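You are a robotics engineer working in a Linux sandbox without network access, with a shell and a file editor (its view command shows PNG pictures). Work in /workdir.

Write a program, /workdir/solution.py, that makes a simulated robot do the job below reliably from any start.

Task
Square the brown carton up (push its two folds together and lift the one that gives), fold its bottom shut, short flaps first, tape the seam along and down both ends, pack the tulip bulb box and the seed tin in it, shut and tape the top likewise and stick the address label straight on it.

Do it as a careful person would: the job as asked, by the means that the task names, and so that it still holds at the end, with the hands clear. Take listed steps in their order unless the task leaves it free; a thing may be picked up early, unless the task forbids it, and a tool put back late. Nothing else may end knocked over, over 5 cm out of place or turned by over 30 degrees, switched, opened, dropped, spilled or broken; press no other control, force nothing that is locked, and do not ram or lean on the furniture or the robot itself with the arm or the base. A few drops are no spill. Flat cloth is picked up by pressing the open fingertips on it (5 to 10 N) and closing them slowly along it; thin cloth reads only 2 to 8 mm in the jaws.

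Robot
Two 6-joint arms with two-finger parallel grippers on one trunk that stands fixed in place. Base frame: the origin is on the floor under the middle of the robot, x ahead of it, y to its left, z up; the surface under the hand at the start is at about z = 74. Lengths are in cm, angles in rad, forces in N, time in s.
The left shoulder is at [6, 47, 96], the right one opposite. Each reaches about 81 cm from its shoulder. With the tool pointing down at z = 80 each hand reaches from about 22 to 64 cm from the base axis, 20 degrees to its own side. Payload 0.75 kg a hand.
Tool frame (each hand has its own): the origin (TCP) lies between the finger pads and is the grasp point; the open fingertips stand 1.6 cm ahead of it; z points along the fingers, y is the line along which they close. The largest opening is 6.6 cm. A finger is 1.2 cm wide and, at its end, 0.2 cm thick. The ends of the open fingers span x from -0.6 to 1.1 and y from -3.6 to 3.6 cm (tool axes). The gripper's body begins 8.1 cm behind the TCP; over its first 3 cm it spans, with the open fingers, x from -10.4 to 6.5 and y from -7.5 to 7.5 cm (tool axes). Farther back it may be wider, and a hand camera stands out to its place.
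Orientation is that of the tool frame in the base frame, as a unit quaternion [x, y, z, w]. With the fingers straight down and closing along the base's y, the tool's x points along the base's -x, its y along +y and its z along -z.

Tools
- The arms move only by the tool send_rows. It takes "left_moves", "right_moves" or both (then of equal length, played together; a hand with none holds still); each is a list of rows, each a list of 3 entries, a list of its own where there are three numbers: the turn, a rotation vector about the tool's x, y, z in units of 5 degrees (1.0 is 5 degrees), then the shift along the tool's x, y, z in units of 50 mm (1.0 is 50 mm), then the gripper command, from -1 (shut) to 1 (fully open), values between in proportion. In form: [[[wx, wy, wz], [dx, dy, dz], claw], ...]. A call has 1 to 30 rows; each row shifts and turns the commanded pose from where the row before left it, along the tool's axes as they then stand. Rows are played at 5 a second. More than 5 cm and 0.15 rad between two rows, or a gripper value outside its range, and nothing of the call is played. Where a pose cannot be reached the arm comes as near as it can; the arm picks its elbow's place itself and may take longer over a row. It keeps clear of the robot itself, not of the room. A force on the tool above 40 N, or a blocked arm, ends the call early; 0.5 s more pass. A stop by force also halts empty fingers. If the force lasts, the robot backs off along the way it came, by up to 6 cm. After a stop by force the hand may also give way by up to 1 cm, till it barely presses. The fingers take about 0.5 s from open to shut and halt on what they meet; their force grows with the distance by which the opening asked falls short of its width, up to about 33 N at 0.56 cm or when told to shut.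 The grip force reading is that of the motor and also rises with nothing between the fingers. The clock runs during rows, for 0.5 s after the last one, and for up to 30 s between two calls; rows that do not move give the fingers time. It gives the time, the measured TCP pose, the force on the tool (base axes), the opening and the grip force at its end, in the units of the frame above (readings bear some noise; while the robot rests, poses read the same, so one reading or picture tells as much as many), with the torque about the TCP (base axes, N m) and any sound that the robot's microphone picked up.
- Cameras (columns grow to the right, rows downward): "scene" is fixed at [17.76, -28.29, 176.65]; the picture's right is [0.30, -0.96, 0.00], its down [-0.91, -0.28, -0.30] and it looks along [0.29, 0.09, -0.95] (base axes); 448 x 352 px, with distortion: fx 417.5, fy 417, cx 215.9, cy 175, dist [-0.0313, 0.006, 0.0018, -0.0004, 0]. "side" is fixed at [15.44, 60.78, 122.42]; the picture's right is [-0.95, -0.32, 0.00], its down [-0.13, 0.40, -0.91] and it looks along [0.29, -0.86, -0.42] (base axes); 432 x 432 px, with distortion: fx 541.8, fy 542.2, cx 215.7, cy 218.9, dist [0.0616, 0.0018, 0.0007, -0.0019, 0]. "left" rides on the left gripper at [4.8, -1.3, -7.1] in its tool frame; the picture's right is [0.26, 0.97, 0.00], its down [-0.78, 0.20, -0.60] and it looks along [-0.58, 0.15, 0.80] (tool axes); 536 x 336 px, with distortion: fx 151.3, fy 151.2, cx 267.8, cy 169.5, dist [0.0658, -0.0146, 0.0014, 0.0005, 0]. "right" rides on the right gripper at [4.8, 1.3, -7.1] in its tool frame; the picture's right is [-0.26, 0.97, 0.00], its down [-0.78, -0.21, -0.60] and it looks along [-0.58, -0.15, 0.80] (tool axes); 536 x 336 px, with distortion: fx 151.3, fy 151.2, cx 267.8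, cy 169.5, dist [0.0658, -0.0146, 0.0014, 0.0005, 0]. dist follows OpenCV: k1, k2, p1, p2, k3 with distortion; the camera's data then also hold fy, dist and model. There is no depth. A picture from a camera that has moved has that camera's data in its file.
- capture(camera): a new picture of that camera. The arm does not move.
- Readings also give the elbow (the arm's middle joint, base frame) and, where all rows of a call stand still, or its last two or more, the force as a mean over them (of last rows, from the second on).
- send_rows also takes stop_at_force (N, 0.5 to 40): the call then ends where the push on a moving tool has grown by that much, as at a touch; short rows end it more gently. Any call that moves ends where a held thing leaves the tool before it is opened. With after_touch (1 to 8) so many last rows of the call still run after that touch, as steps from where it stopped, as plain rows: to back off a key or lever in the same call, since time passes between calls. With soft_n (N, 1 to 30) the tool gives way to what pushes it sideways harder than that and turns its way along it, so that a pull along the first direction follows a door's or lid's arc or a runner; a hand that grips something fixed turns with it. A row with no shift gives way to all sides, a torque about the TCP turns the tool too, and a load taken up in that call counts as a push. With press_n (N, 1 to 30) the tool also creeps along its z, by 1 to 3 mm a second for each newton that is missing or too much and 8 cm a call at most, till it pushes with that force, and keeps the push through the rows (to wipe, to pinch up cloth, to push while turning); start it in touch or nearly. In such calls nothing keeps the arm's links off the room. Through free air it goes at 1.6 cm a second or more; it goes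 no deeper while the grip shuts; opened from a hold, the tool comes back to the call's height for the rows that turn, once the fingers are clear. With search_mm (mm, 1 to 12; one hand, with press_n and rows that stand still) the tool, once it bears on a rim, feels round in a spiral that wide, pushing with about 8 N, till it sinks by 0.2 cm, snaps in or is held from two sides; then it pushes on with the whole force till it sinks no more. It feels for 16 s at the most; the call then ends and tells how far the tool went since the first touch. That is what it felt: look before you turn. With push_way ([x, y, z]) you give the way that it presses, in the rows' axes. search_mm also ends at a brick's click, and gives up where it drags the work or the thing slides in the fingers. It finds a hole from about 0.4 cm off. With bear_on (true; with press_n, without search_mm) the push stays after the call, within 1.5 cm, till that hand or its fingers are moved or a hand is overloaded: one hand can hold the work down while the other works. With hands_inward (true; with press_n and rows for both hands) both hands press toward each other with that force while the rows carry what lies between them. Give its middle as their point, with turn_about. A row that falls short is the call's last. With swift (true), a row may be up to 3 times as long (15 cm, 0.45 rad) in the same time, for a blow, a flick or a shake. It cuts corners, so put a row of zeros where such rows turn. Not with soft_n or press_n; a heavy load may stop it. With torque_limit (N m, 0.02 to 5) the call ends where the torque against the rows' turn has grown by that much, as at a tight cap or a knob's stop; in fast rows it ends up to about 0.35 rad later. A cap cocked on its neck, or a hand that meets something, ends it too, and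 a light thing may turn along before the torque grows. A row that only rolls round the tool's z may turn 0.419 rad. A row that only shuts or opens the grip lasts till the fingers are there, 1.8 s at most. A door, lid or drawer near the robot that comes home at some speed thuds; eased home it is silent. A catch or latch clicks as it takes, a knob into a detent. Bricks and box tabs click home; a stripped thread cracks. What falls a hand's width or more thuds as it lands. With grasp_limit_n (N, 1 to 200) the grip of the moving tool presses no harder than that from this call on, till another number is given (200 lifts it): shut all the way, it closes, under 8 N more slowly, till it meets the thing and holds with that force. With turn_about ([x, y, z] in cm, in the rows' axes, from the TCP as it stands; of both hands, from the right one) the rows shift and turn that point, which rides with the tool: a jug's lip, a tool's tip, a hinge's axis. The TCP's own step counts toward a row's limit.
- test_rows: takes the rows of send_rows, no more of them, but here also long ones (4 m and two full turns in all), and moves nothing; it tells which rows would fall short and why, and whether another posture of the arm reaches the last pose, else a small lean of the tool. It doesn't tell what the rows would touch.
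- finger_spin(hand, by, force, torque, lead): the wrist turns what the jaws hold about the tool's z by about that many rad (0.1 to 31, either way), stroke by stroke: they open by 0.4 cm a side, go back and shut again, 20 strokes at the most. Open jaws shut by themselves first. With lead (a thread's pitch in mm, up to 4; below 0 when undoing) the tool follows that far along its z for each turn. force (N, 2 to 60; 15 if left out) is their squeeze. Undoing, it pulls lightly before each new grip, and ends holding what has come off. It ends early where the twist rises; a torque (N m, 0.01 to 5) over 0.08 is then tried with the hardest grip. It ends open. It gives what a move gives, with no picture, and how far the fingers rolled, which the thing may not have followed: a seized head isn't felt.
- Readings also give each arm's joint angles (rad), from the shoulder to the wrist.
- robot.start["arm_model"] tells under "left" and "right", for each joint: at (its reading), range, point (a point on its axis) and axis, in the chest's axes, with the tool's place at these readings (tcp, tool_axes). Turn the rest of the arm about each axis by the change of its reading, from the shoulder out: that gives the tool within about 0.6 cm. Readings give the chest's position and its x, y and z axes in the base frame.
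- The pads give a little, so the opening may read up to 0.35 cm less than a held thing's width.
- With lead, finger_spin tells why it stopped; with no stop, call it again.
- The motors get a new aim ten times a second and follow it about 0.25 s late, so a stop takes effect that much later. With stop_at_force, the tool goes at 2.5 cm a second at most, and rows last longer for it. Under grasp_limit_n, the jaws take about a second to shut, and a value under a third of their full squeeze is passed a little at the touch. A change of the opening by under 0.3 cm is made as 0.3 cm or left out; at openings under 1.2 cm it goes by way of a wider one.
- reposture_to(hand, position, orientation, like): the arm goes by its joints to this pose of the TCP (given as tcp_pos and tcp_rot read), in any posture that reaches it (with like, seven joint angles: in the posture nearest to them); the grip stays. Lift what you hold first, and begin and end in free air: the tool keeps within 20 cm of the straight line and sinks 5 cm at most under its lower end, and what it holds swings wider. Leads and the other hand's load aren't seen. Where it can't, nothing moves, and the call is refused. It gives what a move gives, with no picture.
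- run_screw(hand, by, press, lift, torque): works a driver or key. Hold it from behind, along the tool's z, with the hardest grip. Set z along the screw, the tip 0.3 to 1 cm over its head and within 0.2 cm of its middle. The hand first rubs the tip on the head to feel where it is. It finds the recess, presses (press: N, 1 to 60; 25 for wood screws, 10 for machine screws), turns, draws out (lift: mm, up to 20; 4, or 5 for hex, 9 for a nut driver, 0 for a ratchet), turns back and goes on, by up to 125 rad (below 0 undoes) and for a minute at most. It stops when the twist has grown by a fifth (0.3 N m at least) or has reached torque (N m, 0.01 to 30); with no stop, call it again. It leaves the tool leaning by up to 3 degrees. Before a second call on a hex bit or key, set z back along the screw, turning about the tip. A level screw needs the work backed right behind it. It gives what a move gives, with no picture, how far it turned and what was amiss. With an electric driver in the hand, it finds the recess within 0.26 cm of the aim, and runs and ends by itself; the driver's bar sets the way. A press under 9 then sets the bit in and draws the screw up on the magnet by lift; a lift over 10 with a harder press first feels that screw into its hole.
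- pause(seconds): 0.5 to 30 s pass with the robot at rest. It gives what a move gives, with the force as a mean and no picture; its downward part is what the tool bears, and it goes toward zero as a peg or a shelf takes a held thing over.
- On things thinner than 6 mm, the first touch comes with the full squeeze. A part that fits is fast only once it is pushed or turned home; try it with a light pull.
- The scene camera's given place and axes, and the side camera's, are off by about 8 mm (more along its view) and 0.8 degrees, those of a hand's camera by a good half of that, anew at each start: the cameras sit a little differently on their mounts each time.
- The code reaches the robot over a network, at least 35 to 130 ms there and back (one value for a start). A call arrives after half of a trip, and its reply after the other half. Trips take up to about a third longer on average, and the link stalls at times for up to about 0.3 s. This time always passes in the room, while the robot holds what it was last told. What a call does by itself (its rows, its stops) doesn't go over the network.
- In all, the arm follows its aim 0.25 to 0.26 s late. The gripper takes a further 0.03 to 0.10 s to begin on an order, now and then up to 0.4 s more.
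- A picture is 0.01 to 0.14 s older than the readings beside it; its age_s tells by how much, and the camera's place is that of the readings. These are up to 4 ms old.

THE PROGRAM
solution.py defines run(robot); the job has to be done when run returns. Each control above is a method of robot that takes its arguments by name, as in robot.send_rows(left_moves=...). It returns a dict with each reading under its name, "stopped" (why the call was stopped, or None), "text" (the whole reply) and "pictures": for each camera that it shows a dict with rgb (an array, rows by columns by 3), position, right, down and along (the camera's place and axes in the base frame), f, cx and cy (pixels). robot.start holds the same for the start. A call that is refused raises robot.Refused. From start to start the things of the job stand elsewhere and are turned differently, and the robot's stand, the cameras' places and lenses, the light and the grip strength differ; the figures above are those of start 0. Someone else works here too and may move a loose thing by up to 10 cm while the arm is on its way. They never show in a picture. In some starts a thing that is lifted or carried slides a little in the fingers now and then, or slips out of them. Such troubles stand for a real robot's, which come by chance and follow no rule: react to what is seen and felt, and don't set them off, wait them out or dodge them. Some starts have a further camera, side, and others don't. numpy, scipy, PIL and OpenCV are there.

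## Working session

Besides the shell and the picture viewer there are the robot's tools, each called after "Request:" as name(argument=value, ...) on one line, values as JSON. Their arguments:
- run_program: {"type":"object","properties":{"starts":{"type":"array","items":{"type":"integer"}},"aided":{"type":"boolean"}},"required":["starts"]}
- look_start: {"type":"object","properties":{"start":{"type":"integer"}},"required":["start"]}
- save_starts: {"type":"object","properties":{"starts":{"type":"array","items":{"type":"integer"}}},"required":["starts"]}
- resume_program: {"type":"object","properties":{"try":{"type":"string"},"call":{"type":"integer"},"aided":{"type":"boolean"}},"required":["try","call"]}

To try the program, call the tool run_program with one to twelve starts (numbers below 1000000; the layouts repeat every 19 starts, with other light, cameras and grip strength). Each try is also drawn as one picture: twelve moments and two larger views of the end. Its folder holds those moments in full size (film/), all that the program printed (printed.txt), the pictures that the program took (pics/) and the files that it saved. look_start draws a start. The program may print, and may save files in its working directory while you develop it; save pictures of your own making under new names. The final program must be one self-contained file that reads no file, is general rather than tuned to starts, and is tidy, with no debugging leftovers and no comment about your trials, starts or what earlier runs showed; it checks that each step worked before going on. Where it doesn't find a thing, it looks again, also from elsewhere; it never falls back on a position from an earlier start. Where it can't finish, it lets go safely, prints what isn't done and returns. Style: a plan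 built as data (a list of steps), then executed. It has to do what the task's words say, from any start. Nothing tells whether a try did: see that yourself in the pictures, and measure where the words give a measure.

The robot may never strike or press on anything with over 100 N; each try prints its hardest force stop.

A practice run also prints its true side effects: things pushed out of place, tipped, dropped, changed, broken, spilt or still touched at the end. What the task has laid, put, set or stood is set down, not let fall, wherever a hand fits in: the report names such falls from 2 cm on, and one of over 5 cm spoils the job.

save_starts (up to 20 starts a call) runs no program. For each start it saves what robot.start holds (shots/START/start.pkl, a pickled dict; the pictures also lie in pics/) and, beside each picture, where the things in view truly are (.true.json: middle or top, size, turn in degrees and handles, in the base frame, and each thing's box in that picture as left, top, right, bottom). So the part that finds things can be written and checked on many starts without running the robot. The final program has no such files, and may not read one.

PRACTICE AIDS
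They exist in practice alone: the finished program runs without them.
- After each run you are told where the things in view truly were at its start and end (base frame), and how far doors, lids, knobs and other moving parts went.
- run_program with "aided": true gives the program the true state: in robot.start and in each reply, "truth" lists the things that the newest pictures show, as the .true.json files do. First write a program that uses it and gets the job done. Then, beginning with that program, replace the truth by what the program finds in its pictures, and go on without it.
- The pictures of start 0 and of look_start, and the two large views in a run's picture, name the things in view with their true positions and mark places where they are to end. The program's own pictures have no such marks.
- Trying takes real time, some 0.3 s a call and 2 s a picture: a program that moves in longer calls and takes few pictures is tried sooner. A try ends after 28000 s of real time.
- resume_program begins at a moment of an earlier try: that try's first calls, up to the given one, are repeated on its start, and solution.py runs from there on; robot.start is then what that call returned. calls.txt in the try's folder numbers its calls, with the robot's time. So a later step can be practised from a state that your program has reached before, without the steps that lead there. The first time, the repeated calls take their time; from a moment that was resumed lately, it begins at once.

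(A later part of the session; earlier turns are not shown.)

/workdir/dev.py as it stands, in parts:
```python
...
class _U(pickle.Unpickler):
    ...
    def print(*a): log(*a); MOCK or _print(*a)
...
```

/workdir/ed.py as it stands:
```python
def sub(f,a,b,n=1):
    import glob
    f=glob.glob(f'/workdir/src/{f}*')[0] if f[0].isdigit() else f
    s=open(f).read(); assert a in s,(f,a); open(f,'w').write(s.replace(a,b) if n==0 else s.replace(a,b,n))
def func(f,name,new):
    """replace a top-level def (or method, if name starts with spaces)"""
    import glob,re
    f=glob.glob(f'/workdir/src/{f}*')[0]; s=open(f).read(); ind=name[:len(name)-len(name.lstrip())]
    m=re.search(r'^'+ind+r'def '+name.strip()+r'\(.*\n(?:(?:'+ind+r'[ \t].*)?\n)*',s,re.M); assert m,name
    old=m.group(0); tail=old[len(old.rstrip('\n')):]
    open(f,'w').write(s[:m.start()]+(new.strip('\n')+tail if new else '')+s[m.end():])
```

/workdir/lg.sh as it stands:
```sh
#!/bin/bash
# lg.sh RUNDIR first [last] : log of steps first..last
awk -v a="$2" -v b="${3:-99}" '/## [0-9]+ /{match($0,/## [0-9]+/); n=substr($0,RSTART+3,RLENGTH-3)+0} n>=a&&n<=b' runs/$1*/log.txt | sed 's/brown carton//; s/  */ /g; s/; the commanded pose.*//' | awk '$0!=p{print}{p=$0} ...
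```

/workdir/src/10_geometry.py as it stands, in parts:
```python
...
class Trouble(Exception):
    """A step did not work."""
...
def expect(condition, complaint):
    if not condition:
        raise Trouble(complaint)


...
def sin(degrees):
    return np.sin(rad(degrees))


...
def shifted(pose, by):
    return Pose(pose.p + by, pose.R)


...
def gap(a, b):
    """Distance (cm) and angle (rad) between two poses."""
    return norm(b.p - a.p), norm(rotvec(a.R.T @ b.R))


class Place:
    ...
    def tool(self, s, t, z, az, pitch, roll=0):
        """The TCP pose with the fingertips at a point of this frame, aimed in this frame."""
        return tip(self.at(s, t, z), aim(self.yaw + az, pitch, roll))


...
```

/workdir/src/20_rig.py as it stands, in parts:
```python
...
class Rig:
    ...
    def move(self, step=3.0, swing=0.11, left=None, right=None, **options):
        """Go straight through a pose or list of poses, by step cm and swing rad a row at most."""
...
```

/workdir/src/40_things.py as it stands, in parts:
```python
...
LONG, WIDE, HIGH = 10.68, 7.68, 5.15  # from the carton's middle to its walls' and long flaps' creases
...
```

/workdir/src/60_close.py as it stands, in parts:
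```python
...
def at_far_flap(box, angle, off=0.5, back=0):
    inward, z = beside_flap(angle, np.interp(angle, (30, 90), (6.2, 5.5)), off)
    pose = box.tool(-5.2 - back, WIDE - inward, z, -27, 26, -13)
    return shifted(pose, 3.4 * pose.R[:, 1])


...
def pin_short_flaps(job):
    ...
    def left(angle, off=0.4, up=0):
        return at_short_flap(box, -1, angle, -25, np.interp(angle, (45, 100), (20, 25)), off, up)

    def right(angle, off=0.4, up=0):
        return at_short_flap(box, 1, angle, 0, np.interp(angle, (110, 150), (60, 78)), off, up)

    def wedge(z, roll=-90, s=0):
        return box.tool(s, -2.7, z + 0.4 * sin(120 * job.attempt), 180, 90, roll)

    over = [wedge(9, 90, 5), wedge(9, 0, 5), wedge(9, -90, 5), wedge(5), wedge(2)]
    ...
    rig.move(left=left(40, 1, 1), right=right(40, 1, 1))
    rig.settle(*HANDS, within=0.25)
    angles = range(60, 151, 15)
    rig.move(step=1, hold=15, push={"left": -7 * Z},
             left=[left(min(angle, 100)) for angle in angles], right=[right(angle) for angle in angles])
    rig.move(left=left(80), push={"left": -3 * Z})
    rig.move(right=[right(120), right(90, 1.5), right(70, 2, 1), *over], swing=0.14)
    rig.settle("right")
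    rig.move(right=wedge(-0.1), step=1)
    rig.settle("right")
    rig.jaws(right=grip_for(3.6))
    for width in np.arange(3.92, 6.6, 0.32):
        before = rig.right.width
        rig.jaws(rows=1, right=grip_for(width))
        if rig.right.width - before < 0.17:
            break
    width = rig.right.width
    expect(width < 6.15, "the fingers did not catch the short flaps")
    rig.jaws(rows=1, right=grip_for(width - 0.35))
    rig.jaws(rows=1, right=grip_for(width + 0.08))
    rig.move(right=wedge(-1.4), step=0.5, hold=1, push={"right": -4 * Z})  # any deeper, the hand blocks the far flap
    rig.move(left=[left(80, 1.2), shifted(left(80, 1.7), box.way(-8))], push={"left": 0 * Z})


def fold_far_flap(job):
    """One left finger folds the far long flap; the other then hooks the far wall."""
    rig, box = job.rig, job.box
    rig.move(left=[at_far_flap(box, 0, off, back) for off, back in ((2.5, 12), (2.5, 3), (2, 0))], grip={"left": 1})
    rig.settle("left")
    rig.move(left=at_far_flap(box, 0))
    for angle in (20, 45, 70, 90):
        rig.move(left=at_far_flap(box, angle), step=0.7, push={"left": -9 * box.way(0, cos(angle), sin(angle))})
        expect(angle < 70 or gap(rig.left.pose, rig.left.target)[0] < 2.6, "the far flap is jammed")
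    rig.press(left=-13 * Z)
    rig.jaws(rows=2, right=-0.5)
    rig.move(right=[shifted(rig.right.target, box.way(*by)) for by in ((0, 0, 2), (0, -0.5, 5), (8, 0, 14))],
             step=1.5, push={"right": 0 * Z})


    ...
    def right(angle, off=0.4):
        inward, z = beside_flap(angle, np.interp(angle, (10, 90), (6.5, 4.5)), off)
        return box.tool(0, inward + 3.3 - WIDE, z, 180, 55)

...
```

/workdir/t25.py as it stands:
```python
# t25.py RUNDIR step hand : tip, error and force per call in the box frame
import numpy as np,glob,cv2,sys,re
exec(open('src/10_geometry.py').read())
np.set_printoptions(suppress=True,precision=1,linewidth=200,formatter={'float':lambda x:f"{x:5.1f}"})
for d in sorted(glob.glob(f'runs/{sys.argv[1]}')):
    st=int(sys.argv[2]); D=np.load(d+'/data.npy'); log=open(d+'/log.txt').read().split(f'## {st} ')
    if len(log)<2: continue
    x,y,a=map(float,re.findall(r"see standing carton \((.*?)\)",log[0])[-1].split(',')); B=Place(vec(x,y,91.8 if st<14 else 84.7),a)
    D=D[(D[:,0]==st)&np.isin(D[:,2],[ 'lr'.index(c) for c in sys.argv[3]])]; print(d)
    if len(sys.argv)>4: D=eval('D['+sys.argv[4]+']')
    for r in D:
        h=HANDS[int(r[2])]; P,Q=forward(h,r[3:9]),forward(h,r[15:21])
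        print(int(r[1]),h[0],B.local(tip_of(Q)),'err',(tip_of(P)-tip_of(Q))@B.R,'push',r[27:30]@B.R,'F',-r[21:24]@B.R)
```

```bash
cd /workdir && python3 - <<'E'
from ed import *
sub('60','''        return box.tool(s, -2.7, z + 0.4 * sin(120 * job.attempt), 180, 90, roll)
''','''        return box.tool(s, -2.7, z, 180, 90, roll)

    def level():
        """The wedge with the flaps level: the narrower the jaws, the farther up the tapered fingers the flaps are."""
        return wedge(1.35 * rig.right.width - 7.9)
''')
sub('60','rig.move(right=wedge(-0.1), step=1)','rig.move(right=wedge(0), step=1)')
sub('60','''    rig.move(right=wedge(-1.4), step=0.5, hold=1, push={"right": -4 * Z})  # any deeper, the hand blocks the far flap
''','''    rig.move(right=level(), step=0.5, hold=1, push={"right": -4 * Z})
    for _ in range(3):
        above = rig.right.pose.p[2] - level().p[2]
        if above > 0.15:
            rig.move(right=shifted(rig.right.target, -min(above, 0.5) * Z), hold=1)
    rig.move(right=level())
''')
sub('60','''    pose = box.tool(-5.2 - back, WIDE - inward, z, -27, 26, -13)
''','''    flat = np.interp(angle, (30, 85), (0, 1))  # at first, the finger's shank keeps off the flap's corner
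    pose = box.tool(-5.2 - back, WIDE - inward, z, 14 * flat - 41, 26, -13 * flat)
''')
sub('60','''        expect(angle < 70 or gap(rig.left.pose, rig.left.target)[0] < 2.6, "the far flap is jammed")
''','''        if angle >= 70 and gap(rig.left.pose, rig.left.target)[0] > 2.6:
            rig.move(left=[at_far_flap(box, 20), shifted(at_far_flap(box, 0, 3), 4 * Z)], step=1, push={"left": 0 * Z})
            raise Trouble("the far flap is jammed")
''')
E
cat src/70_pack.py;  W=150 ./lg.sh 105_start20 17 17 | head -12| sed 's/\] \[[^]]*\] F/] F/; s/ez=.*//'
```

```text
# ---------------------------------------------------------------- turning over

def at_ends(axis, angle, off=0, steeper=0):
    """Both hands at the end walls, on the axis that the carton has been turned about by angle."""
    return {hand: tip(axis.at(side * (LONG + CARD / 2 + off)),
                      turn(axis.way(1), angle + lead) @ aim(axis.yaw + 90 + 90 * side, pitch * cos(angle + lead), 180))
            for hand, side, pitch, lead in (("left", -1, 15 + steeper, np.copysign(15, angle)), ("right", 1, 20 + steeper / 2, 0))}


def turn_over(job):
    """Squeeze the end walls between the open fingertips, level with the centre of mass, and roll both hands."""
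    rig, goal = job.rig, job.places["packing"]
    start, end = job.box.moved(z=-HIGH - 1.3), goal.moved(z=-HIGH + 1.3)
    high = [Place((*place.p[:2], 98), place.yaw) for place in (start, end)]
    turning = [(high[0].toward(high[1], angle / 180), angle) for angle in range(0, 181, 20)]
    stages = [(start.moved(z=14), 0, 4), (start, 0, 2), (start, 0), *turning, (end.moved(z=6), 180),
              (end.moved(z=1.5), 180), (end, 180), (end, 180, 2, 10), (end.moved(z=18), 180, 5, 10)]

    def hands(way, part=slice(None)):
        return {hand: [at_ends(axis, way * angle, *more)[hand] for axis, angle, *more in stages[part]] for hand in HANDS}

    way = max((1.0, -1.0), key=lambda w: min(rig.arms[hand].posture(path)[0] for hand, path in hands(w).items()))

    def go(first, last, squeeze=17, lift=0.5, **options):
        axis = stages[first][0]
        rig.move(**hands(way, slice(first, last)), **options,
                 push={"left": axis.way(squeeze, 0, lift), "right": axis.way(-squeeze, 0, lift)})

    rig.left.grip = rig.right.grip = 1
    rig.fly(**hands(way))
    go(1, 2, 0, 0)
    rig.settle(*HANDS)
    go(2, 3, 0, 0, step=0.6)
    rig.press(rows=4, left=start.way(17), right=start.way(-17))
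    go(3, 4, step=2)
    job.trace("box")
    go(4, 7)
    go(7, 10)
    go(10, -4, step=2)
    job.trace("box")
    go(-4, -3, step=0.6)
    job.trace("box")
    go(-3, -2, lift=0, step=0.4, hold=1)
    rig.press(rows=3, left=0 * Z, right=0 * Z)
    go(-2, None, 0, 0, step=2)
    rig.park()
    job.box = goal


def shift_carton(job, goal):
    """Squeeze the end walls of the upright carton and slide it to a place."""
    rig = job.rig
    start, end = (place.moved(z=1.3 - HIGH) for place in (job.box, goal))

    def hands(*stages):
        return {hand: [at_ends(axis.moved(z=up), 180, off, 18)[hand] for axis, up, off in stages] for hand in HANDS}

    rig.left.grip = rig.right.grip = 1
    rig.fly(**hands((start, 14, 3), (start, 0, 0), (end, 0, 0), (end, 14, 3)))
    rig.move(**hands((start, 0, 2)))
    rig.settle(*HANDS, within=0.25)
    rig.move(step=0.8, **hands((start, 0, 0)))
    rig.press(rows=3, left=start.way(13), right=start.way(-13))
    job.trace("box")
    for share in (0.5, 1):
        rig.move(step=1.2, hold=1, push={"left": end.way(13), "right": end.way(-13)}, **hands((start.toward(end, share), 0.3, 0)))
        job.trace("box")
    rig.press(left=0 * Z, right=0 * Z)
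    rig.move(**hands((end, 0, 3), (end, 14, 4)))
    rig.park()
    job.box = goal


# ---------------------------------------------------------------- carrying the tulip box and the tin

def best_way(arm, ways, onward=False, clear=lambda way: 9):
    """Of several paths, the first that keeps well off the joint limits and is clear, or else the best; onward: from where the arm is."""
    rated = []
    for way in ways:
        leeway = arm.leeway(arm.goal, [arm.target, *way]) if onward else arm.posture(way)[0]
        rated.append((min(leeway, 0.12 * (clear(way) - 1)), way))
        if rated[-1][0] > 0.12:
            break
    return max(rated, key=lambda r: r[0])[1]


def over_item(item, place, up=0, tilt=0, lean=0):
    """The TCP pose at the top of an item that tilts toward the shoulder; the fingers also lean along the item."""
    R = turn(np.cross(heading(azimuth(place.p - SHOULDER["left"])), Z), tilt)
    return Pose(place.at(z=up) + (item.height - 0.02 * lean) * R[:, 2], R @ aim(place.yaw, 90 - lean))


def grasps(item, place):
    """The item's place, turned to each way in which the fingers can take it."""
    outward = azimuth(place.p - SHOULDER["left"])
    if item.oblong:
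        return sorted((place, place.moved(yaw=180)), key=lambda turned: abs(wrap(turned.yaw - outward)))
    return [Place(place.p, outward + by) for by in (0, 45, -45, 90, -90, 135, -135)]


def carry(job, item, ways):
    """Take an item by its top along the best of ways(place): over it, at it, ..., just over its goal, at its goal."""
    rig, place = job.rig, job.items[item]
    path = best_way(rig.left, ways(place), clear=lambda way: job.clearance(hand_points(way[:2] + way[-1:] * (not job.box)), item))
    job.trace("az", job.clearance(hand_points(path[:2]), item))
    rig.left.grip = 1
    rig.fly(left=path)
    rig.move(left=shifted(path[1], 4 * Z))
    rig.settle("left")
    job.confirm_item(item)
    rig.move(left=path[1], step=1)
    rig.jaws(rows=6, limit=15, left=-1)
    job.trace("item", item)
    if abs(rig.left.width - item.width) > 0.8:
        raise Trouble(f"the fingers missed the {item.name}")
    rig.move(left=path[2:-3], step=2.5, push={"left": item.weight * Z})
    rig.settle("left", within=0.25)
    rig.move(left=path[-3:-1], step=1.5)
    rig.settle("left", within=0.25)
    rig.move(left=path[-1], step=0.7, hold=1)
    job.trace("item", item)
    rig.left.push, rig.left.trim = 0 * Z, np.zeros(6)
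    rig.jaws(left=grip_for(item.width + 0.9))
    rig.move(left=path[:-5:-1][1:], step=2)
    rig.park()


def move_item(job, item, goal):
    """Stand an item elsewhere on the table."""
    def ways(place):
        for lean, start, turned in product((0, 12, 22, 32, 42), grasps(item, place), (0, 180)):
            if lean == 0 or abs(wrap(start.yaw - azimuth(place.p - SHOULDER["left"]))) < 90:
                end = Place(goal.p, start.yaw + wrap(goal.yaw - start.yaw, 180) * item.oblong + turned)
                yield [over_item(item, at, up, lean=lean) for at, up in (
                    (start, 8), (start, -0.2), (start, 9.5), (start.toward(end, 0.5), 10),
                    (end, 9.5), (end, 6), (end, 1.5), (end, -0.2))]

    carry(job, item, ways)
    job.items[item] = goal


def pack(job, item):
    """Stand an item in the carton, with the hand turned so that its rail passes between the flaps."""
    box, floor = job.box, -2 * HIGH + 1.5 * CARD
    spot, turned, tilt, lean = item.stowage

    def ways(place):
        for start, yaw in product(grasps(item, place), (turned, -turned)):
            t = 8.6 * sin(lean) * sin(yaw)
            inside = [over_item(item, box.moved(s, t, floor, yaw), *stage, lean) for s, *stage in (
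                (-3.5, 19.5, 12 + lean / 2), (min(spot, -2), 9, 7), (spot, 3.2, tilt + 1), (spot, 0, tilt))]
            yield [over_item(item, start, *stage, lean) for stage in ((8, 0), (-0.2, 0), (8, 2), (19.5, 12))] + inside

    carry(job, item, ways)
    job.items[item] = box.moved(spot, 0, floor, turned)
## 17 slide the carton to where both arms reach it
 see standing carton (37.7,-3.2,-66) [ 0.4 -1.1 3.9 -2.5 1.8 0. 0. ] m=0.41 #446 | wall [-0.7 7.3 -5.2] -0.4
 l tip [33.4 6.7 80.6] err [-0.31 -0.12 -0.16] F [-7. 14. 0.] w 6.4
 r tip [ 42. -13.2 80.6] err [-0.04 -0.15 0.03] F [ 8. -11. -4.] w 6.55
 backB=90 frontB=90 leftB=90 leftW=90 rightB=90 c=[37.1 -3. 79.2] yaw=-66 
 l tip [33.6 2.8 80.8] err [-0.39 0.11 -0.16] F [-8. 17. 3.] w 6.4
 r tip [ 43.4 -16.6 80.8] err [0.01 0.04 0.5 ] F [ 1. -12. 1.] w 6.55
 backB=90 frontB=90 leftB=90 leftW=90 rightB=90 c=[38.7 -6. 79.2] yaw=-63 
 l tip [33.8 -1.2 80.9] err [-0.45 0.02 -0.32] F [-10. 17. 2.] w 6.4
 r tip [ 44.7 -20. 80.8] err [0.05 0.12 0.43] F [ 1. -11. 3.] w 6.55
 backB=90 frontB=90 leftB=90 leftW=90 rightB=90 c=[40.5 -9. 79.2] yaw=-59 
 see standing carton (41.0,-9.4,-60) [ 0.8 -0.5 4. -2.3 1.4 0. 0. ] m=0.45 #467 | wall [-0.6 7.5 -5.2] -1.0
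```

```bash
cd /workdir && grep -h places runs/105_start20/log.txt | cut -c1-170; W=150 ./lg.sh 105_start20 17 17 | grep "see\|c=" | cut -c1-90 | tail -10;  python3 t25.py 105_start20 17 lr '6:16'; grep -n -A14 "def label_shape" src/40_things.py; cat src/35_fit.py | sed -n '1,91p' | grep -A32 "^def fit"; python3 - <<'E'
from PIL import Image
import glob
F=sorted(glob.glob('runs/105_start49/pics/*.png')); print(F[-4:])
W=Image.new('RGB',(448+536*2,352))
for i,f in enumerate(F[-3:]): W.paste(Image.open(f),([0,448,984][i],0))
W.save('v/a.png')
E
```

```text
   places {'gun': '(40.1,-63.8,10)', 'flat': '(38.0,-8.0,-91)', 'bottom': '(38.7,-12.0,-61)', 'packing': '(37.3,-3.0,-66)', 'top': '(39.3,-10.6,-60)'} from (45.4,-11.6,-9
 see standing carton (41.0,-9.4,-60) [ 0.7 -0.5 4. -2.3 1.4 0. 0. ] m=0.45 #471 | wall [-0
 backB=90 frontB=90 leftB=90 leftW=90 rightB=90 c=[40.5 -9.1 79.2] yaw=-59 ez=0.00 a=[0. 0
 backB=90 frontB=90 leftB=90 leftW=90 rightB=90 c=[40.4 -9. 79.2] yaw=-60 ez=0.00 a=[0. 0.
 backB=90 frontB=90 leftB=90 leftW=90 rightB=90 c=[40.5 -9. 79.2] yaw=-59 ez=0.00 a=[0. 0.
 see standing carton (41.0,-9.5,-60) [ 0.7 -0.3 4. -2.3 1.5 0. 0. ] m=0.45 #490 | wall [-0
 see standing carton (41.0,-9.5,-60) [ 0.7 -0.5 4.2 -2.3 1.5 0. 0. ] m=0.45 #494 | wall [-
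 backB=90 frontB=90 leftB=90 leftW=90 rightB=90 c=[40.6 -9.2 79.2] yaw=-59 ez=0.00 a=[0. 0
 backB=90 frontB=90 leftB=90 leftW=90 rightB=90 c=[40.5 -9.1 79.2] yaw=-59 ez=0.00 a=[0. 0
 backB=90 frontB=90 leftB=90 leftW=90 rightB=90 c=[40.5 -9.1 79.2] yaw=-60 ez=0.00 a=[0. 0
 see standing carton (41.0,-9.5,-60) [ 0.7 -0.5 4. -2.3 1.5 0. 0. ] m=0.45 #513 | wall [-0
runs/105_start20
451 r [ 12.4   0.1  -4.3] err [  0.1  -0.1  -0.5] push [  0.0   0.0   0.0] F [  0.4   5.1  -2.7]
452 l [-13.9   2.0  -5.0] err [ -0.1  -0.2  -0.1] push [  0.0   0.0   0.0] F [ -3.8  -1.0   3.7]
452 r [ 12.4   0.1  -4.3] err [  0.0   0.1  -0.2] push [  0.0   0.0   0.0] F [ -0.9  -5.3   3.5]
453 r [ 12.4   0.1  -4.3] err [ -0.0  -0.0   0.1] push [  0.0   0.0   0.0] F [ -0.0  -5.9   3.4]
454 l [-11.9   2.0  -5.0] err [ -0.0  -0.1  -0.1] push [  0.0   0.0   0.0] F [  6.0  -0.1  -1.9]
454 r [ 10.4   0.1  -4.3] err [  0.2   0.0   0.1] push [  0.0   0.0   0.0] F [ -2.4  -5.9   3.6]
455 l [-11.9   2.0  -5.0] err [ -0.0  -0.3  -0.2] push [ 13.0  -0.1   0.0] F [ 15.4   1.0  -0.1]
455 r [ 10.4   0.1  -4.3] err [  0.1  -0.1   0.0] push [-13.0   0.1   0.0] F [-13.5  -3.3   3.8]
457 l [ -8.2   0.4  -4.7] err [ -0.3  -0.3  -0.2] push [ 12.9   1.4   0.0] F [ 18.5   0.5  -2.8]
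457 r [ 14.0  -0.0  -4.0] err [ -0.0   0.0   0.5] push [-12.9  -1.4   0.0] F [-11.0   4.1  -1.0]
59:def label_shape():
60-    return [("paper", cuboid(both_ways(LABEL[0] / 2), both_ways(LABEL[1] / 2), 0))]
61-
62-
63-def feeder_shape():
64-    """The label, and the feeder's top on three sides of it."""
65-    rims = ((6.2, 8.5), (-6, 6)), ((-3, 8), (4.3, 6)), ((-3, 8), (-6, -4.3))
66-    return label_shape() + [("grey", cuboid(s, t, 0)) for s, t in rims]
67-
68-
69-def gun_shape(side=1):
70-    """The lying gun, with its roll up (side 1) or with its side plate up (side -1)."""
71-    plate = vec((5, -1.4, -2.8), (24.1, -3.9, -2.8), (24.2, -3, -2.8), (16, 4.3, -2.8), (5, 4.3, -2.8))
72-    parts = [("red", cuboid((-6, 5.5 + side / 2), (-1.2, 1.2), (-1.7, 1.7))),
73-             ("red", drum(12.4, 2.5, 2.5, 3.8)) if side > 0 else ("pale", plate), ("card", drum(12.4, 2.5, (-2.4, 2.4), 5.5))]
def fit(pictures, model, start, spread, reaches=(2.4, 2.4, 1.5, 1.5, 0.9, 0.9, 0.7)):
    """The numbers x that make model(x) match the pictures, and the share of its open edges that then do."""
    spread, change = vec(*spread), np.zeros(len(start))
    for reach in reaches:
        found = [edges(picture, model, start + change * spread, 0.02 * spread, reach) for picture in pictures]
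        offset, slope, shown, hidden = map(np.concatenate, zip(*found))
        slope, step = slope / 0.02, 0 * change
        for _ in range(3):
            weight = shown / ((0.25 * reach) ** 2 + (offset - slope @ step) ** 2) / 3
            step = np.linalg.solve((slope.T * weight) @ slope + np.eye(len(step)), (slope.T * weight) @ offset - change)
        change = change + step
    matched = shown & (np.abs(offset - slope @ step) < 0.3)
    return start + change * spread, matched.sum() / max((~hidden).sum(), 0.5 * len(hidden))


def locate(pictures, shape, guess, extras=(), spread=(3, 3, 10)):
    """Fit a shape that stands level near a place; extras are further numbers that the shape takes."""
    def model(x):
        place = Place((*x[:2], guess.p[2]), x[2])
        return [(shade, place.world(corners)) for shade, corners in shape(*x[3:])]

    x, match = fit(pictures, model, vec(*guess.p[:2], guess.yaw, *extras), spread)
    return Place((*x[:2], guess.p[2]), x[2]), x[3:], match
['runs/105_start49/pics/078_right.png', 'runs/105_start49/pics/084_scene.png', 'runs/105_start49/pics/088_left.png', 'runs/105_start49/pics/094_right.png']
```

View /workdir/v/a.png

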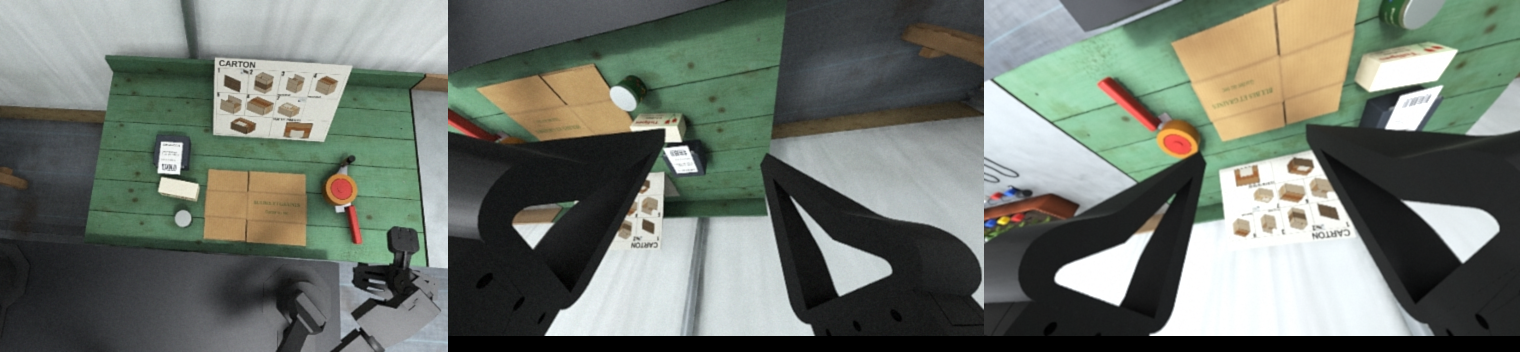

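```bash
cd /workdir && wc -l src/* && cat src/60_close.py
```

```text
   214 src/10_geometry.py
   260 src/20_rig.py
   253 src/30_camera.py
    91 src/35_fit.py
   105 src/40_things.py
   165 src/45_job.py
   206 src/55_square.py
   161 src/60_close.py
   191 src/65_tape.py
   157 src/70_pack.py
    72 src/75_label.py
   206 src/80_plan.py
   262 src/85_steps.py
  2343 total


# ---------------------------------------------------------------- folding an end shut

def beside_flap(angle, radius, off):
    """How far inward and up from its crease a point lies that is off the outside of a bent flap."""
    return radius * sin(angle) - off * cos(angle), radius * cos(angle) + off * sin(angle)


def at_short_flap(box, side, angle, az, pitch, off=0.4, up=0):
    inward, z = beside_flap(angle, np.interp(angle, (30, 75, 135, 160), (6.3, 4.0, 3.5, 3.3)), off)
    return box.tool(side * (LONG - inward), 0, z - 0.4 + up, 90 + 90 * side + az, pitch, 90 * side)


def at_far_flap(box, angle, off=0.5, back=0):
    inward, z = beside_flap(angle, np.interp(angle, (30, 90), (6.2, 5.5)), off)
    flat = np.interp(angle, (30, 85), (0, 1))  # at first, the finger's shank keeps off the flap's corner
    pose = box.tool(-5.2 - back, WIDE - inward, z, 14 * flat - 41, 26, -13 * flat)
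    return shifted(pose, 3.4 * pose.R[:, 1])


def across_seam(box):
    return box.tool(6.6, -1, 0.4, -35, 28)


def beside_seam(box):
    return box.tool(1, 5.7, 0.4, -42, 28)


def crease_short_flaps(job):
    """Fold both short flaps in at once, so that the pushes cancel; the spread fingertips keep the walls square."""
    rig, box = job.rig, job.box

    def hand(side, angle, off=0.5, up=0):
        inward, z = beside_flap(angle, np.interp(angle, (60, 96), (6.2, 4.6)), off)
        return box.tool(side * (LONG - inward), 0, z - 0.4 + up, 90 + 90 * side, 60)

    def go(*stages, push=0, **options):
        rig.move(left=[hand(-1, *stage) for stage in stages], right=[hand(1, *stage) for stage in stages],
                 push={"left": box.way(push), "right": box.way(-push)}, **options)

    rig.left.grip = rig.right.grip = 1
    rig.fly(**{name: [hand(side, 0, 3, 8), hand(side, 0, 2), hand(side, 96)] for name, side in zip(HANDS, (-1, 1))})
    go((0, 2))
    rig.settle(*HANDS)
    go((0, 0.8), step=1.3)
    go((16,), push=3, step=1)
    go((32,), (48,), push=2.5, step=1)
    job.trace("box")
    go((64,), (80,), (96,), step=1, hold=5)
    job.trace("box")
    go((60, 1), (40, 2.5, 2), (0, 4, 10), step=2)


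def pin_short_flaps(job):
    """Overbend the right short flap, hold the left one, and wedge the right fingers between their tips."""
    rig, box = job.rig, job.box

    def left(angle, off=0.4, up=0):
        return at_short_flap(box, -1, angle, -25, np.interp(angle, (45, 100), (20, 25)), off, up)

    def right(angle, off=0.4, up=0):
        return at_short_flap(box, 1, angle, 0, np.interp(angle, (110, 150), (60, 78)), off, up)

    def wedge(z, roll=-90, s=0):
        return box.tool(s, -2.7, z, 180, 90, roll)

    def level():
        """The wedge with the flaps level: the narrower the jaws, the farther up the tapered fingers the flaps are."""
        return wedge(1.35 * rig.right.width - 7.9)

    over = [wedge(9, 90, 5), wedge(9, 0, 5), wedge(9, -90, 5), wedge(5), wedge(2)]
    rig.left.grip = rig.right.grip = -1
    rig.fly(left=[left(45, 1, 8), left(100), at_far_flap(box, 0, 2.5, 12), at_far_flap(box, 90), across_seam(box), beside_seam(box)],
            right=[right(45, 1, 10), right(150), *over, wedge(-2)])
    rig.move(left=left(40, 1, 1), right=right(40, 1, 1))
    rig.settle(*HANDS, within=0.25)
    angles = range(60, 151, 15)
    rig.move(step=1, hold=15, push={"left": -7 * Z},
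             left=[left(min(angle, 100)) for angle in angles], right=[right(angle) for angle in angles])
    rig.move(left=left(80), push={"left": -3 * Z})
    rig.move(right=[right(120), right(90, 1.5), right(70, 2, 1), *over], swing=0.14)
    rig.settle("right")
    rig.move(right=wedge(0), step=1)
    rig.settle("right")
    rig.jaws(right=grip_for(3.6))
    for width in np.arange(3.92, 6.6, 0.32):
        before = rig.right.width
        rig.jaws(rows=1, right=grip_for(width))
        if rig.right.width - before < 0.17:
            break
    width = rig.right.width
    expect(width < 6.15, "the fingers did not catch the short flaps")
    rig.jaws(rows=1, right=grip_for(width - 0.35))
    rig.jaws(rows=1, right=grip_for(width + 0.08))
    rig.move(right=level(), step=0.5, hold=1, push={"right": -4 * Z})
    for _ in range(3):
        above = rig.right.pose.p[2] - level().p[2]
        if above > 0.15:
            rig.move(right=shifted(rig.right.target, -min(above, 0.5) * Z), hold=1)
    rig.move(right=level())
    rig.move(left=[left(80, 1.2), shifted(left(80, 1.7), box.way(-8))], push={"left": 0 * Z})


def fold_far_flap(job):
    """One left finger folds the far long flap; the other then hooks the far wall."""
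    rig, box = job.rig, job.box
    rig.move(left=[at_far_flap(box, 0, off, back) for off, back in ((2.5, 12), (2.5, 3), (2, 0))], grip={"left": 1})
    rig.settle("left")
    rig.move(left=at_far_flap(box, 0))
    for angle in (20, 45, 70, 90):
        rig.move(left=at_far_flap(box, angle), step=0.7, push={"left": -9 * box.way(0, cos(angle), sin(angle))})
        if angle >= 70 and gap(rig.left.pose, rig.left.target)[0] > 2.6:
            rig.move(left=[at_far_flap(box, 20), shifted(at_far_flap(box, 0, 3), 4 * Z)], step=1, push={"left": 0 * Z})
            raise Trouble("the far flap is jammed")
    rig.press(left=-13 * Z)
    rig.jaws(rows=2, right=-0.5)
    rig.move(right=[shifted(rig.right.target, box.way(*by)) for by in ((0, 0, 2), (0, -0.5, 5), (8, 0, 14))],
             step=1.5, push={"right": 0 * Z})


def fold_near_flap(job):
    rig, box = job.rig, job.box

    def right(angle, off=0.4):
        inward, z = beside_flap(angle, np.interp(angle, (10, 90), (6.5, 4.5)), off)
        return box.tool(0, inward + 3.3 - WIDE, z, 180, 55)

    rig.right.grip = 1
    rig.fly(right=[shifted(right(0, 2), box.way(2, 0, 10)), right(0, 2), right(90)])
    rig.move(right=right(0, 2))
    rig.settle("right")
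    rig.move(right=right(0))
    hook = rig.left.target
    for angle in (20, 45, 70, 90):
        rig.move(left=hook, right=right(angle), step=0.7,
                 push={"left": box.way(0, -7 * cos(angle), -13), "right": 6 * box.way(0, cos(angle), -sin(angle))})
    rig.press(right=-14 * Z)


def shift_hold(rig, hand, pose, force, grip=1):
    """Lift a hand off the carton and press it down again at pose."""
    rig.press(rows=1, **{hand: 0 * Z})
    rig.move(grip={hand: grip}, **{hand: [shifted(rig.arms[hand].target, 2.5 * Z), shifted(pose, 2.2 * Z)]})
    rig.settle(hand, within=0.25)
    rig.move(step=1, **{hand: pose})
    rig.press(rows=3, **{hand: -force * Z})


def hold_carton(job, hold, grip=1):
    job.holding = hold
    shift_hold(job.rig, "left", hold(job.box), 20, grip)


def hand_over_flaps(job):
    """Hand over hand, till the left fingers hold both flaps near the right end."""
    rig, box = job.rig, job.box
    shift_hold(rig, "left", box.tool(-6, 0, 0.4, -25, 26), 15)
    shift_hold(rig, "right", box.tool(9.7, 0.6, 0.4, 180, 50), 14)
    hold_carton(job, across_seam)
    rig.move(right=[shifted(rig.right.target, box.way(*by)) for by in ((0, 0, 2), (8, 0, 14))], push={"right": 0 * Z})
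```

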